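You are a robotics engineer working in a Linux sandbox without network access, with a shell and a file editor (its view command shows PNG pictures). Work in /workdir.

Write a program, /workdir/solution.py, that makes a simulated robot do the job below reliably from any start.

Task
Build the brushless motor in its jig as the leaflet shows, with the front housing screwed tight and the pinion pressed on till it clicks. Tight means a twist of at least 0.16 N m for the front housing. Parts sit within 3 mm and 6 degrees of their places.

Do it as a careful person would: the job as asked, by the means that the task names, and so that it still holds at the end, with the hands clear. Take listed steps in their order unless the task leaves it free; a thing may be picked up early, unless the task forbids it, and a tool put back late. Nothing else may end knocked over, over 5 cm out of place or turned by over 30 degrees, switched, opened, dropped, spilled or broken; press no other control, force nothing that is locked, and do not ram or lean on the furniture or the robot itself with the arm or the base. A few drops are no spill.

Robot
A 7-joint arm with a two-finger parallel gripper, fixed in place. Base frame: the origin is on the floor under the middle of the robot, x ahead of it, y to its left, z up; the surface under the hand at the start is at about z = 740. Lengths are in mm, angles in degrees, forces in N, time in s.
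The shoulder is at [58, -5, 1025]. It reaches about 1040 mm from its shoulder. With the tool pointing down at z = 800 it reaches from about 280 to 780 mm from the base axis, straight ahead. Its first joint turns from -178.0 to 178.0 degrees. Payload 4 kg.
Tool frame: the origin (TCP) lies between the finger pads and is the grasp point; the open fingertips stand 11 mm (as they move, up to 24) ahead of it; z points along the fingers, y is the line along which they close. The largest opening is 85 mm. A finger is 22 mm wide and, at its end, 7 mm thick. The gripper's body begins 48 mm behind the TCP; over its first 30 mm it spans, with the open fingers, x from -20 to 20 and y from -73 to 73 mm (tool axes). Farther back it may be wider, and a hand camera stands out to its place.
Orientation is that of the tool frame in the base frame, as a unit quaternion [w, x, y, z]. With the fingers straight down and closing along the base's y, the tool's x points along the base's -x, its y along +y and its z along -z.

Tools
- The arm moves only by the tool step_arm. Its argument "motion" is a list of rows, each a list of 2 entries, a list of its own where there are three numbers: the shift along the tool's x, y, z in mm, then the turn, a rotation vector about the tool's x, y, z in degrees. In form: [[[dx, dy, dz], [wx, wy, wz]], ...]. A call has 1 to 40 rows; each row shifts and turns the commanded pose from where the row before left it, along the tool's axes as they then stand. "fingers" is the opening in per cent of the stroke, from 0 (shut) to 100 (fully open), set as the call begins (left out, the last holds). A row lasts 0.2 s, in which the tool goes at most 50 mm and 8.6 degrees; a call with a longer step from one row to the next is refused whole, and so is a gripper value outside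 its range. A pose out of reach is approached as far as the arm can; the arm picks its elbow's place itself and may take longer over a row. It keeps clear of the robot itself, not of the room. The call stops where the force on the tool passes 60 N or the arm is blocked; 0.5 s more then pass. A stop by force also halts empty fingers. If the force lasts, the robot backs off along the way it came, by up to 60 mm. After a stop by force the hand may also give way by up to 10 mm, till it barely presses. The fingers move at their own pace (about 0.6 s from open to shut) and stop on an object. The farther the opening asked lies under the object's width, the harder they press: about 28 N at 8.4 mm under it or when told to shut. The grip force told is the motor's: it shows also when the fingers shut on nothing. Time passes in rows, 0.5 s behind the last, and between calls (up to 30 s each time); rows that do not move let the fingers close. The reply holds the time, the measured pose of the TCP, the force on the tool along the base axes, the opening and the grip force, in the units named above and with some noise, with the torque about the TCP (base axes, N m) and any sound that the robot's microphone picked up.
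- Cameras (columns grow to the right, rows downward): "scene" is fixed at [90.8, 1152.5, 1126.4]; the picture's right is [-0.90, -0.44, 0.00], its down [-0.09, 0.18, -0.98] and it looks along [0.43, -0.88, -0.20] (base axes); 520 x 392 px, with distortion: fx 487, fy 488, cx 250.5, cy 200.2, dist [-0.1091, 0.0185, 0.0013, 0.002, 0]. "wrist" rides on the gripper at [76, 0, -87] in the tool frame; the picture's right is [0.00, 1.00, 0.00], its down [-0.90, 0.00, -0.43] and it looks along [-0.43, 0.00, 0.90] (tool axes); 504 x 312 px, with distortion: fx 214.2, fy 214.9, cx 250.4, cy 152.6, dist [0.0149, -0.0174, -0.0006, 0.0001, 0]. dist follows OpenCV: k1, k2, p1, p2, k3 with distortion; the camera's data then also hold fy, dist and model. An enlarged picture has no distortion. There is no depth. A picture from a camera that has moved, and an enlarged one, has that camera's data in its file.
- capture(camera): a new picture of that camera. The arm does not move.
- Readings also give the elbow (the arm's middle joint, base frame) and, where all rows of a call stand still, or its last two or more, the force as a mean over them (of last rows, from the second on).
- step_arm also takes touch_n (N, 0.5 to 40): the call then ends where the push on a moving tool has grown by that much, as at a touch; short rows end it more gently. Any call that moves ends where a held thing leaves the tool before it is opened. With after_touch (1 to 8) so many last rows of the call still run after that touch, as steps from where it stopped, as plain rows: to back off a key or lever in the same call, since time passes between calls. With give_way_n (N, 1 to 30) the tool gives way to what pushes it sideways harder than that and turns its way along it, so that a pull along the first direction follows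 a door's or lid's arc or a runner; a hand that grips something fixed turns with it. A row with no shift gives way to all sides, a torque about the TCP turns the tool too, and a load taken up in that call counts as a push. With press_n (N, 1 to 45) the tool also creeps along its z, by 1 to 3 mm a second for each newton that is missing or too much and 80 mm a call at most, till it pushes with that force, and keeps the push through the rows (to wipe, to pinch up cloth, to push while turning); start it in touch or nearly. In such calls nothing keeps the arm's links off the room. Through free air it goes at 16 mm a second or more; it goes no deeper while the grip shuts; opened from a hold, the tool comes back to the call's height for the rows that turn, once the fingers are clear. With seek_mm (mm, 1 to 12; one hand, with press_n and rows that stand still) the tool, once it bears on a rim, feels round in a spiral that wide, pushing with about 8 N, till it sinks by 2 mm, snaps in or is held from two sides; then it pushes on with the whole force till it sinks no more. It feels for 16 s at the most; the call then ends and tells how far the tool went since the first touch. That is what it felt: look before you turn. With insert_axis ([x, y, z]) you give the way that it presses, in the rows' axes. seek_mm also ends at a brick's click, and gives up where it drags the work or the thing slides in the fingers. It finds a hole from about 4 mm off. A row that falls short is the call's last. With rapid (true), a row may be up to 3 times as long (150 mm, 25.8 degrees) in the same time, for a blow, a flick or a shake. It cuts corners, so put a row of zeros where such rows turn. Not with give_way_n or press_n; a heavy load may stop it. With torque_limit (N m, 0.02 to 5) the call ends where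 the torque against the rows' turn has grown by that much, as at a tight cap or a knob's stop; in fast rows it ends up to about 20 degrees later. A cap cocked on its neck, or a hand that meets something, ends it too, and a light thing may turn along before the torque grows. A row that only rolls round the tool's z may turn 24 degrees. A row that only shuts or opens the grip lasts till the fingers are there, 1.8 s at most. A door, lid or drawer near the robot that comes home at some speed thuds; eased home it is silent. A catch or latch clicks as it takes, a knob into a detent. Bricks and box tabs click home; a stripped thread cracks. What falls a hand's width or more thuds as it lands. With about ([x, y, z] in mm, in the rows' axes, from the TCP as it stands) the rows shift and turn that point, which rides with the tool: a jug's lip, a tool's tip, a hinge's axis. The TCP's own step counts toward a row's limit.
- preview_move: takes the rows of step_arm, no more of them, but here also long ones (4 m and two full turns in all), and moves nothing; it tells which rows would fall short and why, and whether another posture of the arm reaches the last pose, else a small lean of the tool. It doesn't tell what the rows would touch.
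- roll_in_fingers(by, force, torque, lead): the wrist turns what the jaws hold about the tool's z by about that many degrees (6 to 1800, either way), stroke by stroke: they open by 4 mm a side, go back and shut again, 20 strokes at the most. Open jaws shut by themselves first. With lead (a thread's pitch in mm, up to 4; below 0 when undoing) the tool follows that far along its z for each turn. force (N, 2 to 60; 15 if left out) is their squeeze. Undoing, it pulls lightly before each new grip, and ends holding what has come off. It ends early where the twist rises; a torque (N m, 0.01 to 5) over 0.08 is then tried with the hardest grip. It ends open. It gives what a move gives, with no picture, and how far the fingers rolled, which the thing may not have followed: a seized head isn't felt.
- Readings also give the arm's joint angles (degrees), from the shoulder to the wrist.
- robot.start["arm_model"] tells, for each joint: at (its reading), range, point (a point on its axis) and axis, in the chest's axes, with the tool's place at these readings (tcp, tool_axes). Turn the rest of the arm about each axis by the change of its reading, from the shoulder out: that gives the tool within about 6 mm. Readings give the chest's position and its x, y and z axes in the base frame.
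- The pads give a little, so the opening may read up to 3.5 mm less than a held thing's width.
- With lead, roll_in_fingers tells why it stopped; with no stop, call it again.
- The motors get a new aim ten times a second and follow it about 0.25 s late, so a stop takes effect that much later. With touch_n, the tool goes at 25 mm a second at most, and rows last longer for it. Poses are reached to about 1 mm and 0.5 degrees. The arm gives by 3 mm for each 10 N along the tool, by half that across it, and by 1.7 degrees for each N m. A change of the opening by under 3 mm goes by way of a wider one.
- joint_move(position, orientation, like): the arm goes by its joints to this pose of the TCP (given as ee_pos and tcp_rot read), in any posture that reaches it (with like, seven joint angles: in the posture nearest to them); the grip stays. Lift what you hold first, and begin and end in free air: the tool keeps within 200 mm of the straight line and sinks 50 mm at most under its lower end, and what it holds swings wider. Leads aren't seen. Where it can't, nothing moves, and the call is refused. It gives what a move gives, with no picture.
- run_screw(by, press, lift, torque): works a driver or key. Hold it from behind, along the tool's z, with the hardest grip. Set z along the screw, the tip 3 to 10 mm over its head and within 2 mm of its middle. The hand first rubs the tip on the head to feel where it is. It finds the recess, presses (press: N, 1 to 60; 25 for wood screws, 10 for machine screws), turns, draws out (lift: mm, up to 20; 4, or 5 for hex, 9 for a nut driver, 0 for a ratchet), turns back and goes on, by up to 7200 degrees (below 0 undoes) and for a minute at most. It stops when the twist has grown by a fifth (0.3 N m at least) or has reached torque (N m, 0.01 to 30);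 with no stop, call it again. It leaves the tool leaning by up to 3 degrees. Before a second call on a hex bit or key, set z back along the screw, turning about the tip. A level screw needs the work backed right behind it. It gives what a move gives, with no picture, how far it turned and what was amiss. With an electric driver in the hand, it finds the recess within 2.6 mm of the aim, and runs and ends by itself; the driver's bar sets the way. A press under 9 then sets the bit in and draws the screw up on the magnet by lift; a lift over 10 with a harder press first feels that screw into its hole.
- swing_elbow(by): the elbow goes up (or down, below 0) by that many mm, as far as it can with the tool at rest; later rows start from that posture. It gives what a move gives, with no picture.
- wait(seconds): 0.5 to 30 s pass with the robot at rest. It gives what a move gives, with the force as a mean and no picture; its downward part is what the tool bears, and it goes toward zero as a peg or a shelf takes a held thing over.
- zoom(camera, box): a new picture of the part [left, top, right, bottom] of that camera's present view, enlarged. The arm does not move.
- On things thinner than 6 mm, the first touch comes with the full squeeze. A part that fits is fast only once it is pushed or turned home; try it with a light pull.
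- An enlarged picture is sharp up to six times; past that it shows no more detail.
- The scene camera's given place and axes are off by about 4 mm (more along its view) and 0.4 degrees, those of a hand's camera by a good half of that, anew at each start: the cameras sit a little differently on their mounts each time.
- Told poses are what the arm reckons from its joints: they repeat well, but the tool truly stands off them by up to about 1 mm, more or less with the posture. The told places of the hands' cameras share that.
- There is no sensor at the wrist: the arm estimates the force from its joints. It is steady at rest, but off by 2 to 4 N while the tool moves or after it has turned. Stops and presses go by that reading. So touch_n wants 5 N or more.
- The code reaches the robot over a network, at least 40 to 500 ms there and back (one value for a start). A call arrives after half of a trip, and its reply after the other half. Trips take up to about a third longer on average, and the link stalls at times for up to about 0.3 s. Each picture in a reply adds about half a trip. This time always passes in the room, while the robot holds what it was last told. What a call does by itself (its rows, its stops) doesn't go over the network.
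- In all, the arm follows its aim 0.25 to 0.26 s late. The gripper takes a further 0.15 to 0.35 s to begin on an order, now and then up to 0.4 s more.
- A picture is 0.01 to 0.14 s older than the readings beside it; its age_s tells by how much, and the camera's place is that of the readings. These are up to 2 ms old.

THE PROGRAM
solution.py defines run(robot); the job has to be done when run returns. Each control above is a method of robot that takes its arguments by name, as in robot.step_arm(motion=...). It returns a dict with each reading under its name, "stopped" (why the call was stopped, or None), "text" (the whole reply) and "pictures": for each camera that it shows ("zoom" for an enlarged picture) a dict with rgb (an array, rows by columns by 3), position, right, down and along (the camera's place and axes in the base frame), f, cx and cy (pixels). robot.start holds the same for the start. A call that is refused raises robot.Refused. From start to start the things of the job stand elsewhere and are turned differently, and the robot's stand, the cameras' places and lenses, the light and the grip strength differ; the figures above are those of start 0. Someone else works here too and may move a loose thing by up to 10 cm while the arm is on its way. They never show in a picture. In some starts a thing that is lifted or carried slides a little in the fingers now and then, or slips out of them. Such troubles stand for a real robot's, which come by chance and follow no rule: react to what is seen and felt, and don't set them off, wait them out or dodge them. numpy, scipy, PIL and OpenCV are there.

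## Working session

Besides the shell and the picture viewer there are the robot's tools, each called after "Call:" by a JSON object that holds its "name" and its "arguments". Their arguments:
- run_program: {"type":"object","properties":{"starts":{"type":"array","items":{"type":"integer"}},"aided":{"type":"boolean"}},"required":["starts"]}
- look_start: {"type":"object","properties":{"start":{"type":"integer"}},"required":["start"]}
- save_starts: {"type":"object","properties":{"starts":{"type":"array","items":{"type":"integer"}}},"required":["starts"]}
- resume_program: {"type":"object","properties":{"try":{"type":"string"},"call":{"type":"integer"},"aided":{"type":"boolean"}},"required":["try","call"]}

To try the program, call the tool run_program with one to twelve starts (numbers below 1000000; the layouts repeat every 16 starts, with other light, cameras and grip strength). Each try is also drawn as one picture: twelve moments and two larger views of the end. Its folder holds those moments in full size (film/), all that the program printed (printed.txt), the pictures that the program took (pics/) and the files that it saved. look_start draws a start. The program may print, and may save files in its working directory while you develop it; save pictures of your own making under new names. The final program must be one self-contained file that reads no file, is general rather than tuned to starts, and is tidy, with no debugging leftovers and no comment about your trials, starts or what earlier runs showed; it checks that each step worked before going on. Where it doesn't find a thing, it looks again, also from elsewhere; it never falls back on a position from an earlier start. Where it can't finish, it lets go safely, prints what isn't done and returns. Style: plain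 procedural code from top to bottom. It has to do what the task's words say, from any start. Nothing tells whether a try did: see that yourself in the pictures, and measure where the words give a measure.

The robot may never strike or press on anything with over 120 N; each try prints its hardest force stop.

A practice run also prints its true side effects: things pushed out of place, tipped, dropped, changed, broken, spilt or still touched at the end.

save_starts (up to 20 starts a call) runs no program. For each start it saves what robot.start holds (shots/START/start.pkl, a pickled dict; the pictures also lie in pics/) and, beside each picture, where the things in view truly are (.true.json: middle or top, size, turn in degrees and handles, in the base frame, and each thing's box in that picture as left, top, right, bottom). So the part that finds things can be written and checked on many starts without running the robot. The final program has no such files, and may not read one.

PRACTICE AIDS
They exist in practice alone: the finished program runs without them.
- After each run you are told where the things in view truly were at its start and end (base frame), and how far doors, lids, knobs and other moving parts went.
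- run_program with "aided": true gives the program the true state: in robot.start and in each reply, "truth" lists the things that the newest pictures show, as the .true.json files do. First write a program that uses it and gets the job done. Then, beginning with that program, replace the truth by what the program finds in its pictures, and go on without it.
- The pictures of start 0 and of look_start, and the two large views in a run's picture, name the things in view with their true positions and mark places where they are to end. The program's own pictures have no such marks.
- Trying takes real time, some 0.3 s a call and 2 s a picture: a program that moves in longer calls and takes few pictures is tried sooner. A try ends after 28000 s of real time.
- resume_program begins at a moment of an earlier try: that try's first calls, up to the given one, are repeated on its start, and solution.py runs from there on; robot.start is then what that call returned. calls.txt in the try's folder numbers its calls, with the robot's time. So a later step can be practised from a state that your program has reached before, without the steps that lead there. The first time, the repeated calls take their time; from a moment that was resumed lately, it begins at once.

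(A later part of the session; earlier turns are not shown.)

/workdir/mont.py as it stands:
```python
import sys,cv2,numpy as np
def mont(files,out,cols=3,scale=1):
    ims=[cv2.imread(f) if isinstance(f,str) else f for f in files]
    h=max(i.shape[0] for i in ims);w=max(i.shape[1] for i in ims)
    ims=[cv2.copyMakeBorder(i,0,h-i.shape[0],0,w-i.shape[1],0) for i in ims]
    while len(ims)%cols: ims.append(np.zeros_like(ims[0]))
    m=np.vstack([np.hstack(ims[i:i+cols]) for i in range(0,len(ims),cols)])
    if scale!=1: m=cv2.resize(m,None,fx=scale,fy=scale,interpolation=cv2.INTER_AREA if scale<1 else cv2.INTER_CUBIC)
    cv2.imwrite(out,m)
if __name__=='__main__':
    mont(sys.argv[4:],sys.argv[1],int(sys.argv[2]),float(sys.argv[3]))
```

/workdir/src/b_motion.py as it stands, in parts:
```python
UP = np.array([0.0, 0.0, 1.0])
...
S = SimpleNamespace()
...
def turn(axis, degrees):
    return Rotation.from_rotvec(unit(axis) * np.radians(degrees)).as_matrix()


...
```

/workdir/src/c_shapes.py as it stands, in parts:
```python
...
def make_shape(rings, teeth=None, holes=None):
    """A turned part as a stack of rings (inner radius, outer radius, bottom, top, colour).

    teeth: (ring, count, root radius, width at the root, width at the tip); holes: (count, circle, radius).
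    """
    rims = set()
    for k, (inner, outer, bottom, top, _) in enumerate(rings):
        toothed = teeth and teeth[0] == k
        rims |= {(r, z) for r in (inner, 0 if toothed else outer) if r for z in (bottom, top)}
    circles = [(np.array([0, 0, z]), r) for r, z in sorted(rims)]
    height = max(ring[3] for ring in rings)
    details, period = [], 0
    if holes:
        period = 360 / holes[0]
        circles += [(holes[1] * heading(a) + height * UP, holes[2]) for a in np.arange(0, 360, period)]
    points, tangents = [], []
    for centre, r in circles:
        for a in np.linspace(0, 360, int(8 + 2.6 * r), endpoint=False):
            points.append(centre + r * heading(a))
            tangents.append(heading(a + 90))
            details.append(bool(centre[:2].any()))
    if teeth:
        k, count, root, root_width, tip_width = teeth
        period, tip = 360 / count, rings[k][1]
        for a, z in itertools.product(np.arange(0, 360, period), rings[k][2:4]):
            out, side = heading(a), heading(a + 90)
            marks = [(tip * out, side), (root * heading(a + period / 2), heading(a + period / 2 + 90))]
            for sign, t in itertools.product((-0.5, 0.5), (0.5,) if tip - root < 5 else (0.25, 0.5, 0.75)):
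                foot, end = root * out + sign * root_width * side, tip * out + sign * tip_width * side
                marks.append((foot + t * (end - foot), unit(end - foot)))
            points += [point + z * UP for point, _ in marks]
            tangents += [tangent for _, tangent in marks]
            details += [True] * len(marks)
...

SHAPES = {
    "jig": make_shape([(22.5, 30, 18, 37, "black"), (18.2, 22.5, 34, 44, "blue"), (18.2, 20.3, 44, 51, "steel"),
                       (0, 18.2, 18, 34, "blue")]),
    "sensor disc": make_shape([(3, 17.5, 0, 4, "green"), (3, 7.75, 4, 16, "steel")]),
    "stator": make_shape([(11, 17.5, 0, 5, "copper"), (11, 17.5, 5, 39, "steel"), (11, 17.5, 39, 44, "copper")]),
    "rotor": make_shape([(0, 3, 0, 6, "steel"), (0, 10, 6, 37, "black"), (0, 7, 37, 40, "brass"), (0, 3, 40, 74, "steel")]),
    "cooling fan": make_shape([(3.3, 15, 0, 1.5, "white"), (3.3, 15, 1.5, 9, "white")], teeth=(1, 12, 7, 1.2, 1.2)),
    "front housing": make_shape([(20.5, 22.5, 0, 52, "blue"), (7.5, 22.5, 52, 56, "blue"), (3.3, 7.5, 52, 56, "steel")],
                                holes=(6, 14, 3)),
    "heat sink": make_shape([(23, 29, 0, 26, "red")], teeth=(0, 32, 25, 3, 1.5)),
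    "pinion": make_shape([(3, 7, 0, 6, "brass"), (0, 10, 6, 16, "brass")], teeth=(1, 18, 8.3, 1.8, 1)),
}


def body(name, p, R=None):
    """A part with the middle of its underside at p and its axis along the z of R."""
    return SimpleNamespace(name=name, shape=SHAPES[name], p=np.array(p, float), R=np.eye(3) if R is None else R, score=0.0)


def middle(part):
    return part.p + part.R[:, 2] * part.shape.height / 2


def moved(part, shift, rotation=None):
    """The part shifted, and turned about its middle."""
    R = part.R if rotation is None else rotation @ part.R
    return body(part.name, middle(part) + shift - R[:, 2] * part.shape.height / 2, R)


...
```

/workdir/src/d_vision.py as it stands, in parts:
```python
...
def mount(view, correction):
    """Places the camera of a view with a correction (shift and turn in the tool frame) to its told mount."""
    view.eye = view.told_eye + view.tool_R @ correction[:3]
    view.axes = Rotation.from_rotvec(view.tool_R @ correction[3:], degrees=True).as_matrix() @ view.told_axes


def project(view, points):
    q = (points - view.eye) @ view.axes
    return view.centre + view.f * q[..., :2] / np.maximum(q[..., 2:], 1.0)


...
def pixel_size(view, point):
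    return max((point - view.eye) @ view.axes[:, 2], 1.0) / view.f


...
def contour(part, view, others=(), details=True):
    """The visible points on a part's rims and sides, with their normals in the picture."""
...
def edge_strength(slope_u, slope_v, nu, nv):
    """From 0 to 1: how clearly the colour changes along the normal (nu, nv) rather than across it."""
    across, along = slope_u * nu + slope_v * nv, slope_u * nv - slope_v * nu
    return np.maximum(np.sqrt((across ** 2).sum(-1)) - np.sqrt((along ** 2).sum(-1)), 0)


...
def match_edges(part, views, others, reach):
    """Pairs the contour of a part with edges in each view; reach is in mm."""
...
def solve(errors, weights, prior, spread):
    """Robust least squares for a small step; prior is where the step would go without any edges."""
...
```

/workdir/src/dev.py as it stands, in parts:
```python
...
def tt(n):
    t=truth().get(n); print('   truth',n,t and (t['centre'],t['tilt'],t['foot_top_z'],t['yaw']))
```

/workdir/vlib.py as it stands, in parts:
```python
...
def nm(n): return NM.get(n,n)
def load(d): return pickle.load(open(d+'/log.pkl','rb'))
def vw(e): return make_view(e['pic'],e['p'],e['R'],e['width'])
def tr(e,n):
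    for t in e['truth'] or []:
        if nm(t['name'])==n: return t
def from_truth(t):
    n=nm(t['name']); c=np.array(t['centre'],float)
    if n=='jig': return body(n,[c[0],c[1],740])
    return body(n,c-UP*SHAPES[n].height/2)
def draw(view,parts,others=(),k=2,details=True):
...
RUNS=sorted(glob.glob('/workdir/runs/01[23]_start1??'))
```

View /workdir/pics/a.png

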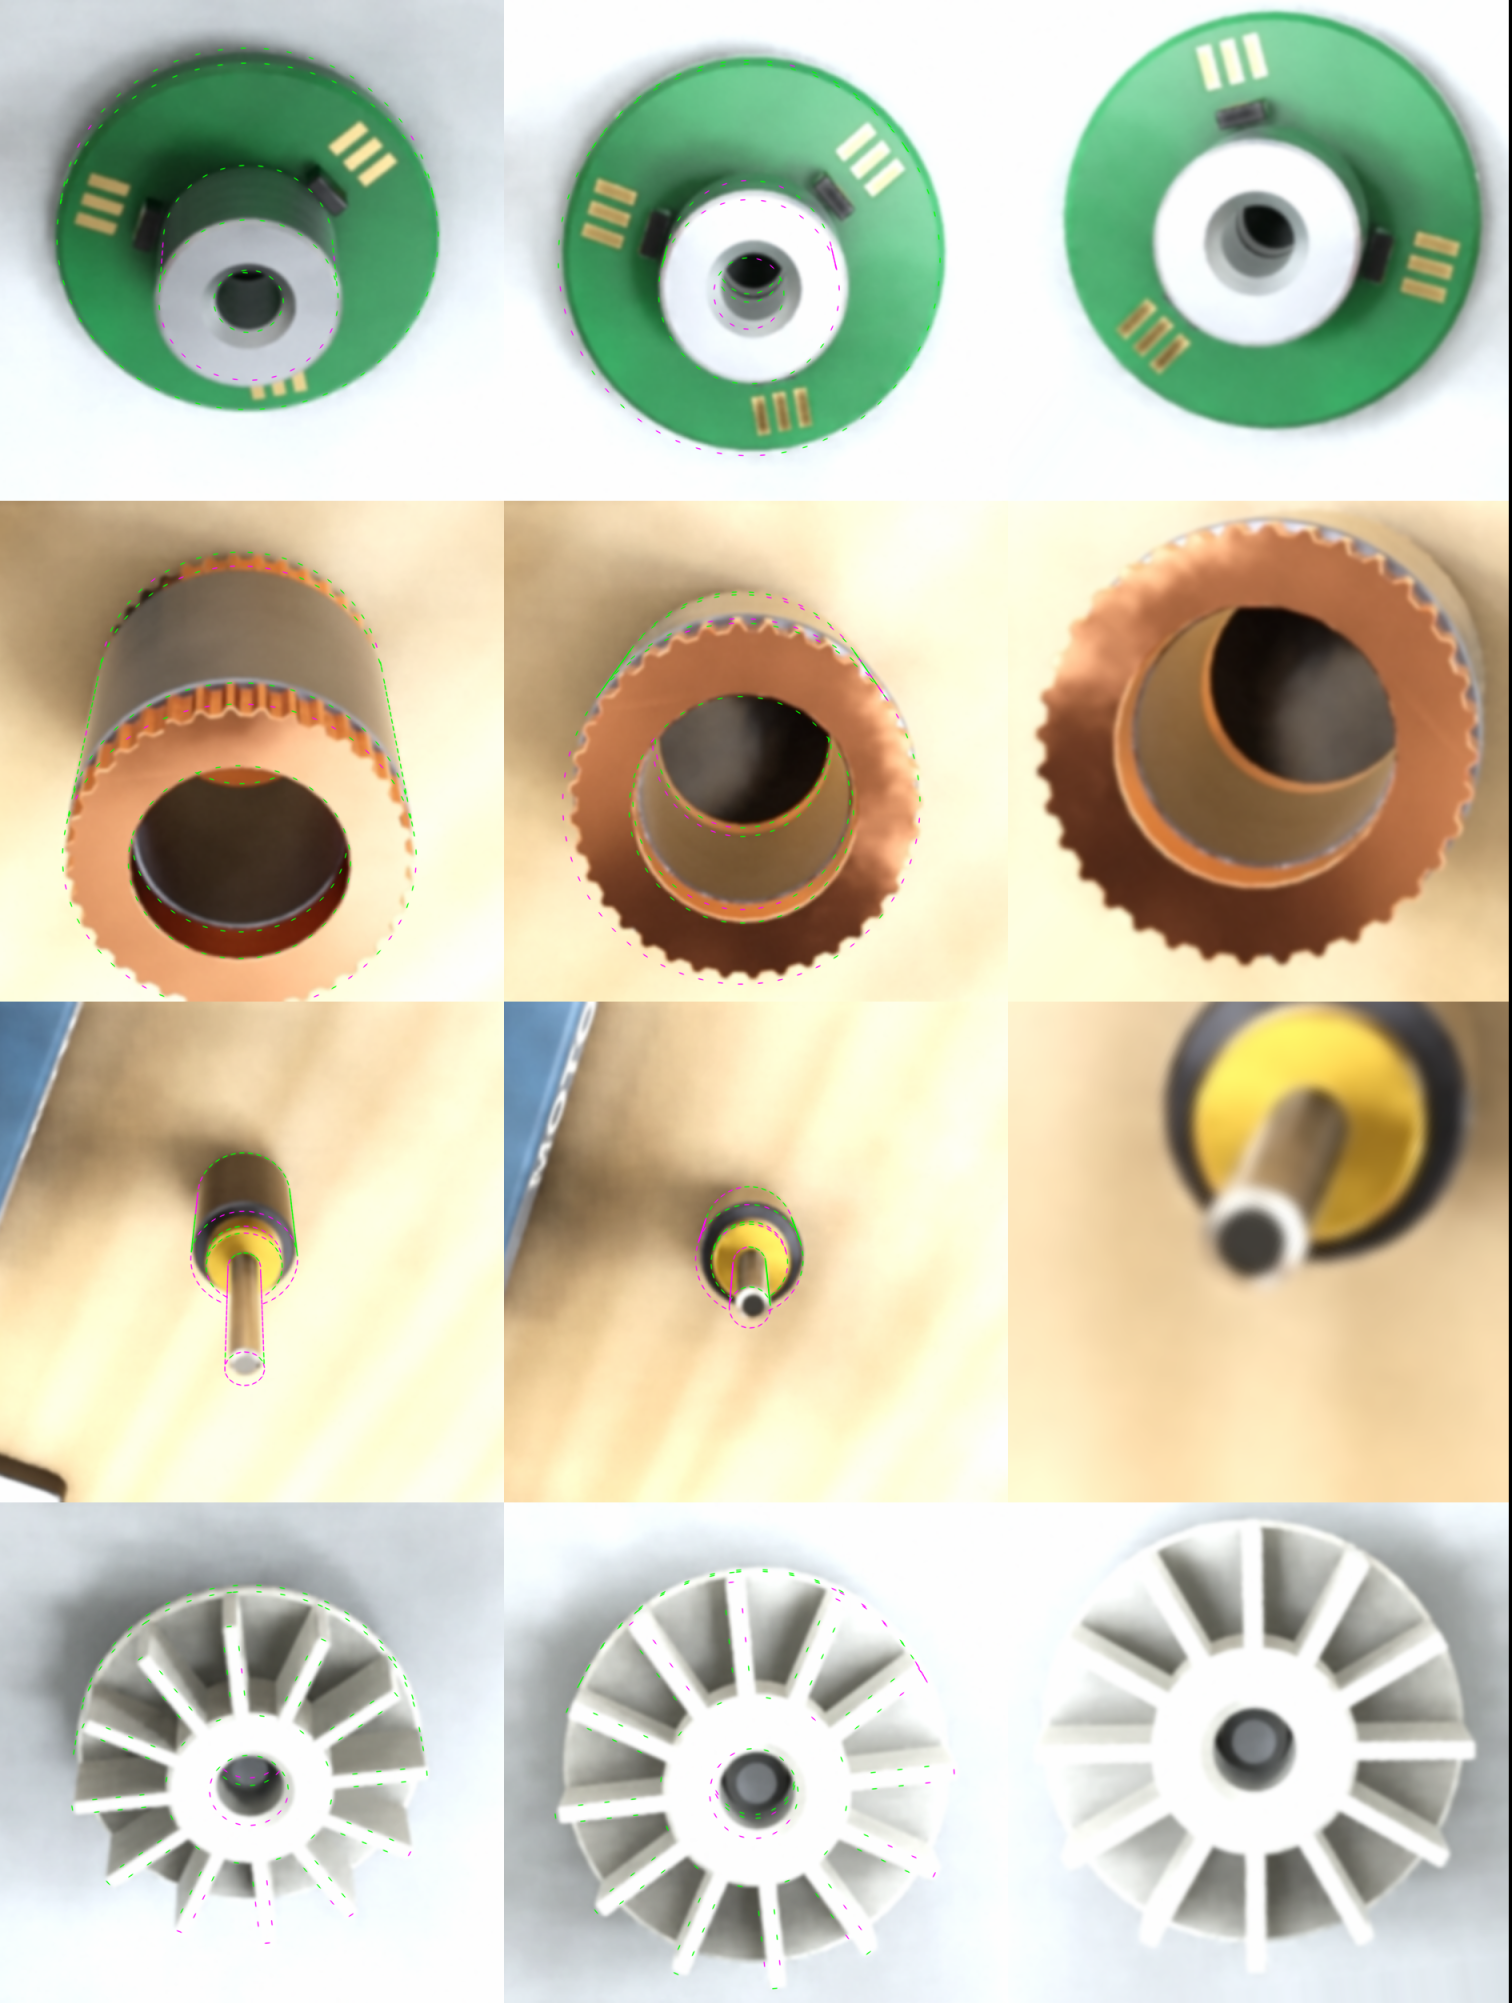

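View /workdir/pics/b.png

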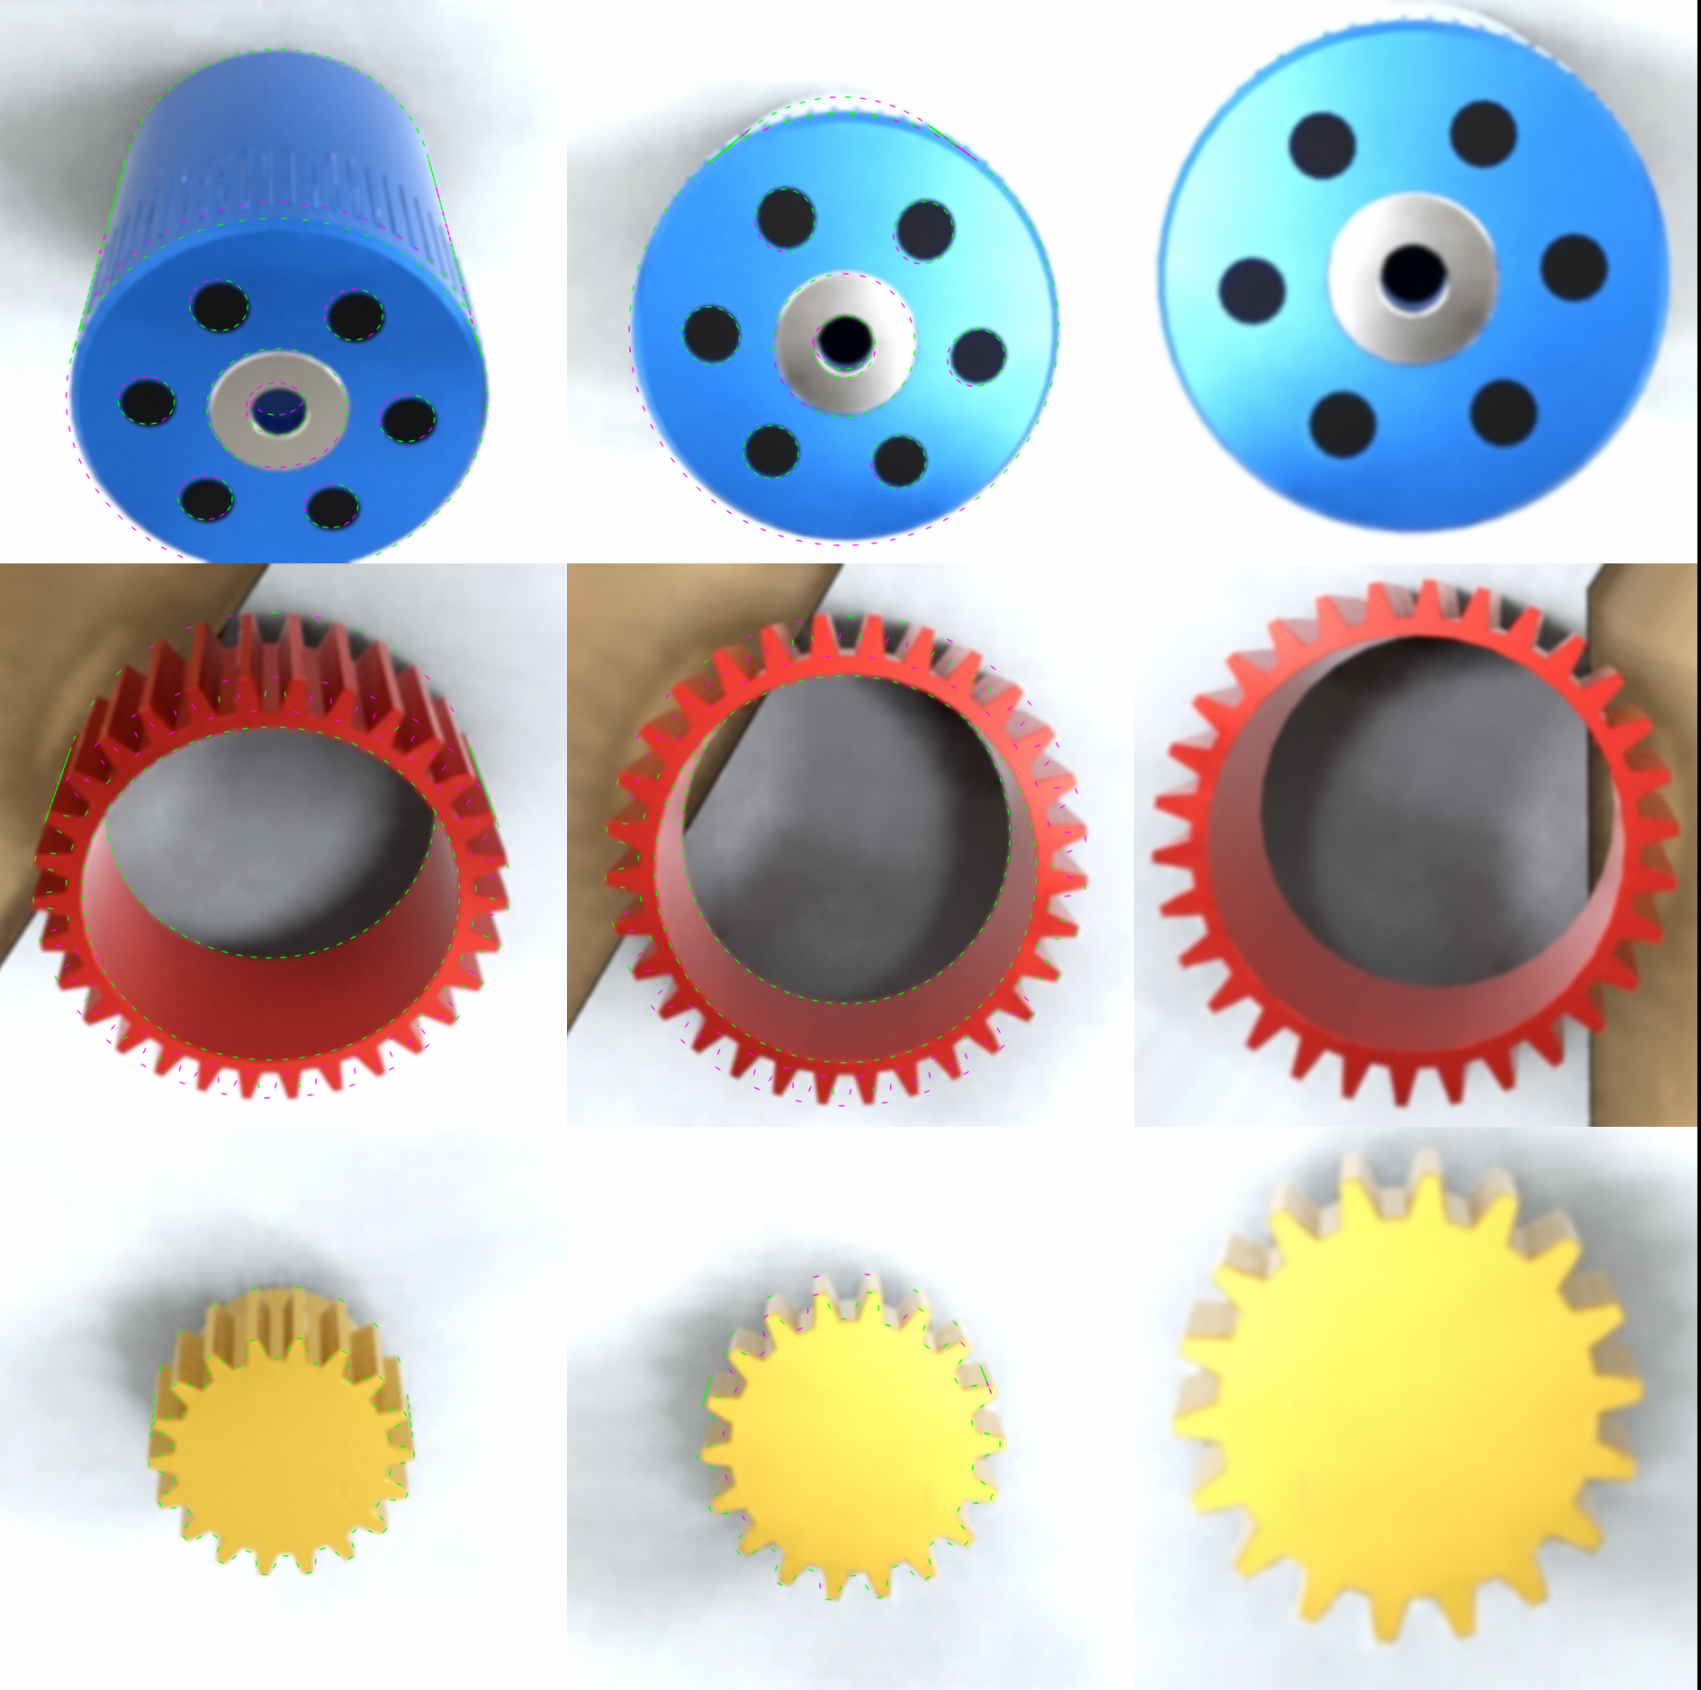

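```bash
cd /workdir; cat > /tmp/ba.py <<'E'
exec(open('/workdir/vlib.py').read())
import scipy.sparse as sp, scipy.sparse.linalg as spl
def omaps(v):
    M=[]
    for a in np.arange(8)*np.pi/8:
        g=edge_strength(v.slope_u,v.slope_v,np.float32(np.cos(a)),np.float32(np.sin(a))); M.append(cv2.GaussianBlur(g*g/(g*g+16),(0,0),1.2))
    return np.array(M)
def shift2d(p,v,R=6):
    M=omaps(v); P,N=contour(p,v,(),p.name in('pinion','cooling fan','heat sink')); u=np.round(project(v,P)).astype(int); k=np.round(np.arctan2(N[:,1],N[:,0])/np.pi*8).astype(int)%8
    s=pixel_size(v,middle(p)); r=int(R/s); g=np.mgrid[-r:r+1,-r:r+1].reshape(2,-1).T
    U=np.clip(u[None]+g[:,None],0,v.size-1); sc=M[k[None],U[...,1],U[...,0]].mean(1); d=g[sc.argmax()]*s
    return moved(p,v.axes[:,:2]@d),sc.max()
obs=[]; mounts=[]
for r,d in enumerate(['/workdir/runs/007_start1']+RUNS):
    L=load(d); S.mount=np.zeros(6); items={}
    for e in L:
        if e['tag']=='survey': continue
        n=nm(e['tag']); t=tr(e,n)
        if t is None or t['tilt']>1: continue
        v=vw(e); p0=from_truth(t); p0.p[2]=t['foot_top_z'][0]
        spins=range(4) if n in('pinion','cooling fan','heat sink') else [0]
        p=max((shift2d(moved(p0,0,turn(UP,k*p0.shape.period/4)),v) for k in spins),key=lambda x:x[1])[0]
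        p=fit(p,[v],spread=(2,2,2,.01,.01),reaches=(1.5,1,.7,.7))
        obs.append(dict(r=r,n=n,v=v,p=p,p0=p0))
pickle.dump(obs,open('/tmp/obs.pkl','wb'))
for n in SHAPES: print(n,np.round([o['p'].score for o in obs if o['n']==n],2))
E
sed -i 's/teeth=(0, 32, 25, 3, 1.5)/teeth=(0, 30, 25, 3, 1.1)/; s/teeth=(1, 18, 8.3, 1.8, 1)/teeth=(1, 18, 8.1, 1.8, 0.8)/; s/teeth=(1, 12, 7, 1.2, 1.2)/teeth=(1, 12, 7, 1.3, 1.3)/' src/c_shapes.py; time python /tmp/ba.py
```

```text
jig [0.53 0.52 0.54 0.53 0.6  0.44 0.57 0.59 0.6  0.62 0.63 0.57 0.63 0.61
 0.62 0.6  0.62 0.6  0.63 0.57 0.61 0.62 0.63 0.58 0.56 0.61 0.62 0.56
 0.62 0.61 0.63 0.6  0.64 0.57 0.63 0.58 0.63 0.61 0.62]
sensor disc [0.59 0.66 0.66 0.6  0.72 0.66 0.68 0.6  0.73 0.68 0.7  0.65 0.72 0.65
 0.73 0.63 0.68 0.58 0.66 0.61 0.68 0.61 0.68 0.62 0.65 0.61 0.7  0.63
 0.69 0.63 0.7  0.6 ]
stator [0.68 0.54 0.5  0.62 0.47 0.38 0.61 0.59 0.54 0.56 0.52 0.61 0.54 0.52
 0.53 0.52 0.5  0.46 0.56 0.52 0.6  0.58 0.57 0.45 0.51 0.58 0.56 0.57
 0.54 0.6  0.54 0.6  0.44 0.52 0.51 0.58]
rotor [0.37 0.41 0.35 0.37 0.35 0.36 0.41 0.36 0.41 0.4  0.38 0.42 0.33 0.35
 0.4  0.35 0.35 0.37 0.43 0.38 0.35 0.37 0.41 0.34 0.35 0.39 0.43 0.42
 0.41 0.39 0.43 0.41 0.44 0.38]
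cooling fan [0.7  0.69 0.8  0.75 0.77 0.72 0.8  0.73 0.77 0.74 0.79 0.76 0.78 0.49
 0.76 0.73 0.76 0.73 0.78 0.73 0.78 0.71 0.78 0.52 0.76 0.73 0.79 0.76
 0.78 0.74 0.77 0.75 0.77 0.73 0.78 0.54]
front housing [0.67 0.73 0.29 0.68 0.71 0.64 0.71 0.64 0.71 0.62 0.71 0.65 0.7  0.64
 0.71 0.64 0.74 0.67 0.71 0.64 0.68 0.63 0.66 0.61 0.7  0.64 0.71 0.66
 0.7  0.64 0.69 0.62 0.68 0.56]
heat sink [0.86 0.87 0.85 0.87 0.83 0.87 0.85 0.86 0.84 0.81 0.84 0.84 0.85 0.81
 0.8  0.78 0.83 0.84 0.86 0.84 0.83 0.83 0.83 0.79 0.85 0.8  0.85 0.78
 0.84 0.81 0.85 0.83 0.86 0.79]
pinion [0.82 0.84 0.85 0.79 0.81 0.81 0.82 0.83 0.82 0.84 0.81 0.83 0.82 0.82
 0.83 0.82 0.81 0.82 0.83 0.83 0.8  0.8  0.81 0.8  0.81 0.81 0.81 0.82
 0.8  0.81 0.82 0.83 0.82 0.84 0.8  0.81]
real	1m30.593s
user	1m0.170s
sys	0m30.468s
```

```bash
cd /workdir; cat > /tmp/ba2.py <<'E'
exec(open('/workdir/vlib.py').read())
import scipy.sparse as sp, scipy.sparse.linalg as spl
obs=pickle.load(open('/tmp/obs.pkl','rb'))
idx={}; sig=[]
def I(k,s):
    if k not in idx: idx[k]=len(sig); sig.append(s)
    return idx[k]
rows=[];cols=[];vals=[];res=[];wt=[];n0=0; cnt={}
for o in obs:
    v=o['v']; p=body(o['n'],o['p'].p,o['p'].R); p=fit(p,[v],spread=(2,2,2,.01,.01),reaches=(1,.7,.7)); o['p']=p
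    if p.score<0.3: continue
    (_,loc,N,px,cl,spr),=match_edges(p,[v],(),0.9)
    k=cl>0.25; loc,N,px,cl=loc[k],N[k],px[k],cl[k]
    P=loc@p.R.T+p.p; e=lambda Q:((project(v,Q)-px)*N).sum(1)
    base=e(P); G=np.array([(e(P+.01*a)-base)/.01 for a in np.eye(3)]).T
    lin=base+G@(o['p0'].p-p.p); m=len(lin); ii=np.arange(m)+n0
    def add(c,val,sel=slice(None)): rows.append(ii[sel]); cols.append(np.full(len(ii[sel]),c)); vals.append(val[sel])
    for a in range(3): add(I(('p',o['r'],o['n'],a),.6),G[:,a]); add(I(('v',id(o),a),.12),G[:,a])
    for a in range(6):
        mount(v,np.eye(6)[a]*.01); d=(e(P)-base)/.01; mount(v,np.zeros(6)); add(I(('m',o['r'],a),1.5 if a<3 else .15),d)
    r=np.hypot(loc[:,0],loc[:,1]); rad=(loc*[1,1,0]/r[:,None])@p.R.T
    zs=set(p.shape.rings[:,2:].ravel().tolist()); keys=[(round(a,2),round(b,2) if round(b,2) in zs else 'side') for a,b in zip(r.tolist(),loc[:,2].tolist())]
    good=set(np.round(p.shape.rings[:,:2].ravel(),2).tolist())|{25.,8.1,7.,16.4}
    keys=[k if k[0] in good else ('flank',k[1]) for k in keys]
    for key in set(keys):
        sel=np.array([k==key for k in keys]); cnt[o['n'],key]=cnt.get((o['n'],key),0)+cl[sel].sum()
        add(I(('r',o['n'],key),1.),(G*rad).sum(1),sel)
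        if key[1]!='side': add(I(('z',o['n'],key),1.),G[:,2],sel)
    res.append(lin); wt.append(cl*.25); n0+=m
J=sp.csr_matrix((np.concatenate(vals),(np.concatenate(rows),np.concatenate(cols)))); res=np.concatenate(res); wt=np.concatenate(wt); x=np.zeros(len(sig))
for it in range(8):
    w=wt/(1+((res+J@x)/.7)**2) if it else wt
    H=(J.T@sp.diags(w)@J).toarray()+np.diag(np.array(sig)**-2.); x=np.linalg.solve(H,-J.T@(w*res))
C=np.sqrt(np.diag(np.linalg.inv(H)))
print('rms',np.median(np.abs(res+J@x))*1.48)
for (n,key),c in sorted(cnt.items(),key=str):
    if c<40: continue
    i=idx['r',n,key]; j=idx.get(('z',n,key))
    print(n,key,int(c),'dr %.2f'%x[i], '' if j is None else 'dz %.2f(%.2f)'%(x[j],C[j]))
M=np.array([[x[idx['m',r,a]] for a in range(6)] for r in range(17)]); print(M.round(2)); print(M.mean(0).round(2),M.std(0).round(2))
E
OMP_NUM_THREADS=1 python /tmp/ba2.py
```

```text
rms 0.3814727248930721
cooling fan ('flank', 9.0) 2433 dr -0.64 dz 0.06(0.20)
cooling fan (15.0, 'side') 162 dr -0.01 
cooling fan (15.0, 0.0) 657 dr 0.06 dz 0.91(0.23)
cooling fan (15.0, 1.5) 806 dr 0.09 dz -0.42(0.23)
cooling fan (15.0, 9.0) 352 dr -0.09 dz 0.03(0.21)
cooling fan (3.3, 0.0) 80 dr -0.14 dz -0.32(0.59)
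cooling fan (3.3, 1.5) 89 dr -0.14 dz 0.56(0.46)
cooling fan (3.3, 9.0) 330 dr -0.44 dz -0.63(0.22)
cooling fan (7.0, 9.0) 400 dr 0.03 dz -0.27(0.20)
front housing ('flank', 56.0) 2821 dr -0.02 dz 0.06(0.20)
front housing (20.5, 0.0) 41 dr 0.03 dz 0.01(0.94)
front housing (22.5, 'side') 1447 dr 0.07 
front housing (22.5, -0.0) 757 dr -0.01 dz 0.04(0.26)
front housing (22.5, 52.0) 274 dr -0.11 dz 0.01(0.33)
front housing (22.5, 56.0) 1487 dr -0.05 dz -0.97(0.20)
front housing (3.3, 52.0) 97 dr -0.27 dz 0.37(0.32)
front housing (3.3, 56.0) 369 dr -0.32 dz 0.04(0.21)
front housing (7.5, 56.0) 862 dr -0.02 dz 0.00(0.20)
heat sink ('flank', 26.0) 1839 dr 0.26 dz -0.21(0.20)
heat sink (23.0, -0.0) 1059 dr -0.16 dz 0.18(0.24)
heat sink (23.0, 26.0) 2112 dr -0.10 dz -0.18(0.20)
heat sink (25.0, 26.0) 897 dr -0.17 dz -0.27(0.21)
heat sink (29.0, 'side') 764 dr -0.06 
heat sink (29.0, 0.0) 330 dr -0.06 dz -0.16(0.31)
heat sink (29.0, 26.0) 910 dr -0.03 dz -0.12(0.21)
jig (18.2, 34.0) 573 dr -0.27 dz 0.25(0.24)
jig (18.2, 44.0) 865 dr -0.17 dz -0.00(0.22)
jig (18.2, 51.0) 1571 dr -0.12 dz -1.03(0.19)
jig (20.3, 'side') 169 dr -0.25 
jig (20.3, 44.0) 589 dr -0.37 dz -0.00(0.23)
jig (20.3, 51.0) 1352 dr -0.20 dz -0.77(0.19)
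jig (22.5, 'side') 284 dr -0.01 
jig (22.5, 37.0) 830 dr -0.07 dz -0.07(0.23)
jig (22.5, 44.0) 1486 dr 0.06 dz 0.28(0.20)
jig (30.0, 'side') 538 dr -0.16 
jig (30.0, 18.0) 845 dr -0.08 dz 0.80(0.25)
jig (30.0, 37.0) 2674 dr -0.04 dz -0.71(0.19)
pinion ('flank', 16.0) 1227 dr -0.14 dz -0.05(0.21)
pinion (10.0, 'side') 331 dr -0.01 
pinion (10.0, 16.0) 604 dr -0.00 dz -0.01(0.21)
pinion (10.0, 6.0) 252 dr -0.04 dz 0.00(0.27)
pinion (8.1, 16.0) 616 dr -0.04 dz -0.04(0.21)
rotor (10.0, 'side') 659 dr -0.27 
rotor (10.0, 37.0) 393 dr -0.26 dz -1.97(0.29)
rotor (10.0, 6.0) 352 dr -0.25 dz 0.56(0.37)
rotor (3.0, 'side') 462 dr -0.44 
rotor (3.0, 40.0) 116 dr -0.52 dz -0.10(0.39)
rotor (3.0, 74.0) 163 dr -0.43 dz -0.70(0.26)
rotor (7.0, 37.0) 231 dr 0.02 dz 1.94(0.38)
rotor (7.0, 40.0) 482 dr -0.04 dz -0.43(0.25)
sensor disc (17.5, 'side') 117 dr -0.03 
sensor disc (17.5, 0.0) 461 dr -0.20 dz 0.02(0.27)
sensor disc (17.5, 4.0) 1550 dr 0.02 dz -0.79(0.21)
sensor disc (3.0, 16.0) 374 dr -0.19 dz -1.18(0.22)
sensor disc (3.0, 4.0) 46 dr 0.11 dz 0.26(0.77)
sensor disc (7.75, 'side') 312 dr 0.20 
sensor disc (7.75, 16.0) 757 dr 0.23 dz -0.50(0.21)
sensor disc (7.75, 4.0) 215 dr 0.23 dz 0.31(0.30)
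stator (11.0, -0.0) 183 dr -0.16 dz 0.03(0.66)
stator (11.0, 39.0) 498 dr -0.01 dz -0.95(0.22)
stator (11.0, 44.0) 1107 dr -0.15 dz -0.14(0.20)
stator (11.0, 5.0) 210 dr -0.23 dz 0.73(0.37)
stator (17.5, 'side') 1095 dr -0.06 
stator (17.5, 0.0) 392 dr -0.25 dz -0.24(0.28)
stator (17.5, 39.0) 561 dr -0.11 dz -0.48(0.24)
stator (17.5, 44.0) 865 dr -0.20 dz -0.29(0.20)
stator (17.5, 5.0) 463 dr -0.09 dz 1.12(0.26)
[[ 3.02 -0.85 -2.82 -0.13 -0.11 -0.17]
 [ 1.    1.97 -3.67  0.02  0.03  0.08]
 [ 0.95  0.16  0.38  0.01 -0.13 -0.11]
 [-3.24 -0.53  0.09 -0.06  0.01 -0.12]
 [-0.03  1.96  1.08 -0.03  0.06 -0.08]
 [ 2.37 -0.99 -2.21 -0.14 -0.01  0.03]
 [-0.28 -0.76 -3.34 -0.17 -0.13  0.09]
 [ 0.07 -1.23 -2.4  -0.06 -0.15  0.09]
 [ 0.76 -0.2  -2.72  0.04 -0.01 -0.02]
 [ 2.21  1.62 -3.52  0.08 -0.05  0.01]
 [ 1.49  0.32 -1.77 -0.16 -0.07  0.08]
 [ 0.02  0.25 -0.43  0.08  0.18  0.13]
 [-2.76 -0.39  2.46 -0.05 -0.12 -0.03]
 [ 0.97 -2.6   1.66 -0.04  0.05  0.06]
 [-0.64  1.65  2.43 -0.1   0.03 -0.03]
 [-1.58 -1.8  -0.34 -0.   -0.16 -0.  ]
 [-1.42  0.07  3.35 -0.26 -0.19  0.11]]
[ 0.17 -0.08 -0.69 -0.06 -0.05  0.01] [1.68 1.27 2.24 0.09 0.1  0.09]
```

```bash
cd /workdir; python - <<'E'
s=open('src/c_shapes.py').read()
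a=s.index('SHAPES = {'); b=s.index('def body(')
s=s[:a]+'''SHAPES = {
    "jig": make_shape([(22.5, 30, 19, 36.5, "black"), (18, 22.5, 34, 44.2, "blue"), (18, 20, 44.2, 50.2, "steel"),
                       (0, 18, 19, 34, "blue")]),
    "sensor disc": make_shape([(2.8, 17.5, 0, 3.4, "green"), (4, 8, 3.4, 15.7, "steel")]),
    "stator": make_shape([(10.9, 17.4, 0, 6, "copper"), (10.9, 17.4, 6, 38, "steel"), (10.9, 17.4, 38, 44, "copper")],
                         teeth=((0, 2), 36, 16.4, 1.9, 1)),
    "rotor": make_shape([(0, 2.5, 0, 6, "steel"), (0, 9.75, 6, 35.5, "black"), (0, 7, 35.5, 39.7, "brass"),
                         (0, 2.5, 39.7, 73.5, "steel")]),
    "cooling fan": make_shape([(2.9, 15, 0, 1.2, "white"), (2.9, 15, 1.2, 9, "white")], teeth=((1,), 12, 7, 1.3, 1.3)),
    "front housing": make_shape([(20.5, 22.5, 0, 55, "blue"), (7.5, 21.6, 53, 56, "blue"), (3, 7.5, 53, 56, "steel")],
                                holes=(6, 14, 3)),
    "heat sink": make_shape([(22.85, 29, 0, 26, "red")], teeth=((0,), 30, 24.9, 3, 1.1)),
    "pinion": make_shape([(2.6, 7, 0, 6, "brass"), (0, 10, 6, 16, "brass")], teeth=((1,), 18, 8.1, 1.8, 0.8)),
}


'''+s[b:]
s=s.replace('toothed = teeth and teeth[0] == k','toothed = teeth and k in teeth[0]')
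s=s.replace('''        k, count, root, root_width, tip_width = teeth
        period, tip = 360 / count, rings[k][1]
        for a, z in itertools.product(np.arange(0, 360, period), rings[k][2:4]):''','''        toothed, count, root, root_width, tip_width = teeth
        period, tip = 360 / count, rings[toothed[0]][1]
        for a, z in itertools.product(np.arange(0, 360, period), (rings[toothed[0]][2], rings[toothed[-1]][3])):''')
s=s.replace('teeth: (ring, count','teeth: (rings, count')
open('src/c_shapes.py','w').write(s)
E
sed -i 's/|{25.,8.1,7.,16.4}/|{24.9,8.1,7.,16.4}/; s/reaches=(1,.7,.7)/reaches=(1.5,1,.7,.7)/' /tmp/ba2.py; OMP_NUM_THREADS=1 python /tmp/ba2.py | grep -v '^ \?\['; cat >> /tmp/ba2.py <<'E'
ims=[]
for n in SHAPES:
    oo=[o for o in obs if o['n']==n]; print(n,np.percentile([o['p'].score for o in oo],[0,10,50]).round(2))
    ims.append(draw(oo[7]['v'],[oo[7]['p']])[:,150:860])
mont(ims,'pics/a.png',3,0.85)
E
OMP_NUM_THREADS=1 python /tmp/ba2.py | tail -9
```

```text
rms 0.3642474964445947
cooling fan ('flank', 9.0) 2427 dr -0.66 dz 0.05(0.19)
cooling fan (15.0, 'side') 164 dr -0.01 
cooling fan (15.0, -0.0) 650 dr 0.06 dz 0.90(0.23)
cooling fan (15.0, 1.2) 844 dr 0.08 dz -0.23(0.22)
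cooling fan (15.0, 9.0) 355 dr -0.09 dz 0.03(0.20)
cooling fan (2.9, 0.0) 83 dr 0.15 dz -0.36(0.51)
cooling fan (2.9, 1.2) 87 dr 0.06 dz -0.68(0.55)
cooling fan (2.9, 9.0) 468 dr -0.09 dz -0.71(0.20)
cooling fan (7.0, 9.0) 405 dr 0.03 dz -0.27(0.20)
front housing ('flank', 56.0) 2883 dr -0.02 dz 0.03(0.19)
front housing (20.5, 0.0) 42 dr -0.00 dz 0.00(0.94)
front housing (21.6, 56.0) 1203 dr -0.04 dz 0.19(0.20)
front housing (22.5, 'side') 1374 dr 0.07 
front housing (22.5, -0.0) 750 dr 0.00 dz 0.06(0.26)
front housing (22.5, 55.0) 2055 dr -0.05 dz -0.10(0.19)
front housing (3.0, 53.0) 90 dr 0.09 dz -0.71(0.34)
front housing (3.0, 56.0) 478 dr -0.05 dz -0.07(0.20)
front housing (7.5, 56.0) 857 dr -0.03 dz -0.03(0.20)
heat sink ('flank', 26.0) 1848 dr 0.31 dz -0.24(0.20)
heat sink (22.85, 0.0) 1033 dr -0.02 dz 0.15(0.23)
heat sink (22.85, 26.0) 2107 dr 0.05 dz -0.22(0.20)
heat sink (24.9, 26.0) 906 dr -0.07 dz -0.31(0.21)
heat sink (29.0, 'side') 755 dr -0.05 
heat sink (29.0, -0.0) 327 dr -0.04 dz -0.17(0.31)
heat sink (29.0, 26.0) 918 dr -0.02 dz -0.17(0.21)
jig (18.0, 34.0) 569 dr -0.08 dz 0.19(0.23)
jig (18.0, 44.2) 886 dr 0.02 dz -0.25(0.21)
jig (18.0, 50.2) 1587 dr 0.04 dz -0.28(0.19)
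jig (20.0, 'side') 205 dr 0.04 
jig (20.0, 44.2) 940 dr -0.08 dz -0.30(0.22)
jig (20.0, 50.2) 1515 dr 0.04 dz -0.04(0.19)
jig (22.5, 'side') 353 dr 0.00 
jig (22.5, 36.5) 770 dr -0.06 dz 0.37(0.23)
jig (22.5, 44.2) 1893 dr 0.05 dz -0.05(0.19)
jig (30.0, 'side') 451 dr -0.13 
jig (30.0, 19.0) 901 dr -0.06 dz -0.23(0.24)
jig (30.0, 36.5) 2868 dr -0.03 dz -0.30(0.19)
pinion ('flank', 16.0) 1227 dr -0.14 dz -0.09(0.21)
pinion (10.0, 'side') 331 dr -0.01 
pinion (10.0, 16.0) 604 dr -0.00 dz -0.05(0.21)
pinion (10.0, 6.0) 252 dr -0.04 dz -0.03(0.27)
pinion (8.1, 16.0) 616 dr -0.04 dz -0.07(0.21)
rotor (2.5, 'side') 896 dr -0.02 
rotor (2.5, 39.7) 179 dr -0.11 dz 0.15(0.34)
rotor (2.5, 73.5) 302 dr -0.01 dz -0.38(0.22)
rotor (7.0, 'side') 129 dr 0.02 
rotor (7.0, 35.5) 273 dr 0.02 dz -1.38(0.33)
rotor (7.0, 39.7) 617 dr -0.01 dz -0.22(0.23)
rotor (9.75, 'side') 733 dr -0.08 
rotor (9.75, 35.5) 689 dr 0.01 dz -1.35(0.24)
rotor (9.75, 6.0) 352 dr -0.02 dz 0.70(0.36)
sensor disc (17.5, 'side') 59 dr -0.02 
sensor disc (17.5, 0.0) 614 dr -0.20 dz -0.04(0.24)
sensor disc (17.5, 3.4) 1523 dr 0.01 dz -0.28(0.21)
sensor disc (2.8, 0.0) 44 dr 0.04 dz 0.05(0.68)
sensor disc (2.8, 3.4) 69 dr 0.06 dz -0.19(0.39)
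sensor disc (4.0, 15.7) 486 dr 0.06 dz 0.31(0.21)
sensor disc (4.0, 3.4) 56 dr -0.34 dz 0.14(0.61)
sensor disc (8.0, 'side') 321 dr -0.02 
sensor disc (8.0, 15.7) 848 dr -0.00 dz -0.26(0.21)
sensor disc (8.0, 3.4) 216 dr -0.02 dz 0.73(0.31)
stator ('flank', 44.0) 1872 dr -0.26 dz -0.11(0.18)
stator (10.9, 0.0) 183 dr -0.13 dz 0.12(0.58)
stator (10.9, 38.0) 508 dr 0.04 dz 0.04(0.21)
stator (10.9, 44.0) 1229 dr -0.06 dz -0.18(0.18)
stator (10.9, 6.0) 231 dr -0.25 dz 0.06(0.30)
stator (16.4, 44.0) 1022 dr 0.05 dz -0.03(0.19)
stator (17.4, 'side') 1154 dr 0.02 
stator (17.4, -0.0) 368 dr -0.15 dz 0.14(0.25)
stator (17.4, 38.0) 558 dr 0.10 dz 0.67(0.22)
stator (17.4, 44.0) 1033 dr -0.16 dz -0.18(0.19)
stator (17.4, 6.0) 575 dr 0.01 dz 0.22(0.22)
[ 0.19 -0.08 -0.64 -0.06 -0.05  0.01] [1.68 1.29 2.27 0.09 0.1  0.08]
jig [0.47 0.64 0.74]
sensor disc [0.58 0.68 0.72]
stator [0.58 0.62 0.68]
rotor [0.52 0.54 0.63]
cooling fan [0.49 0.75 0.8 ]
front housing [0.32 0.7  0.76]
heat sink [0.77 0.79 0.83]
pinion [0.8  0.81 0.82]
```

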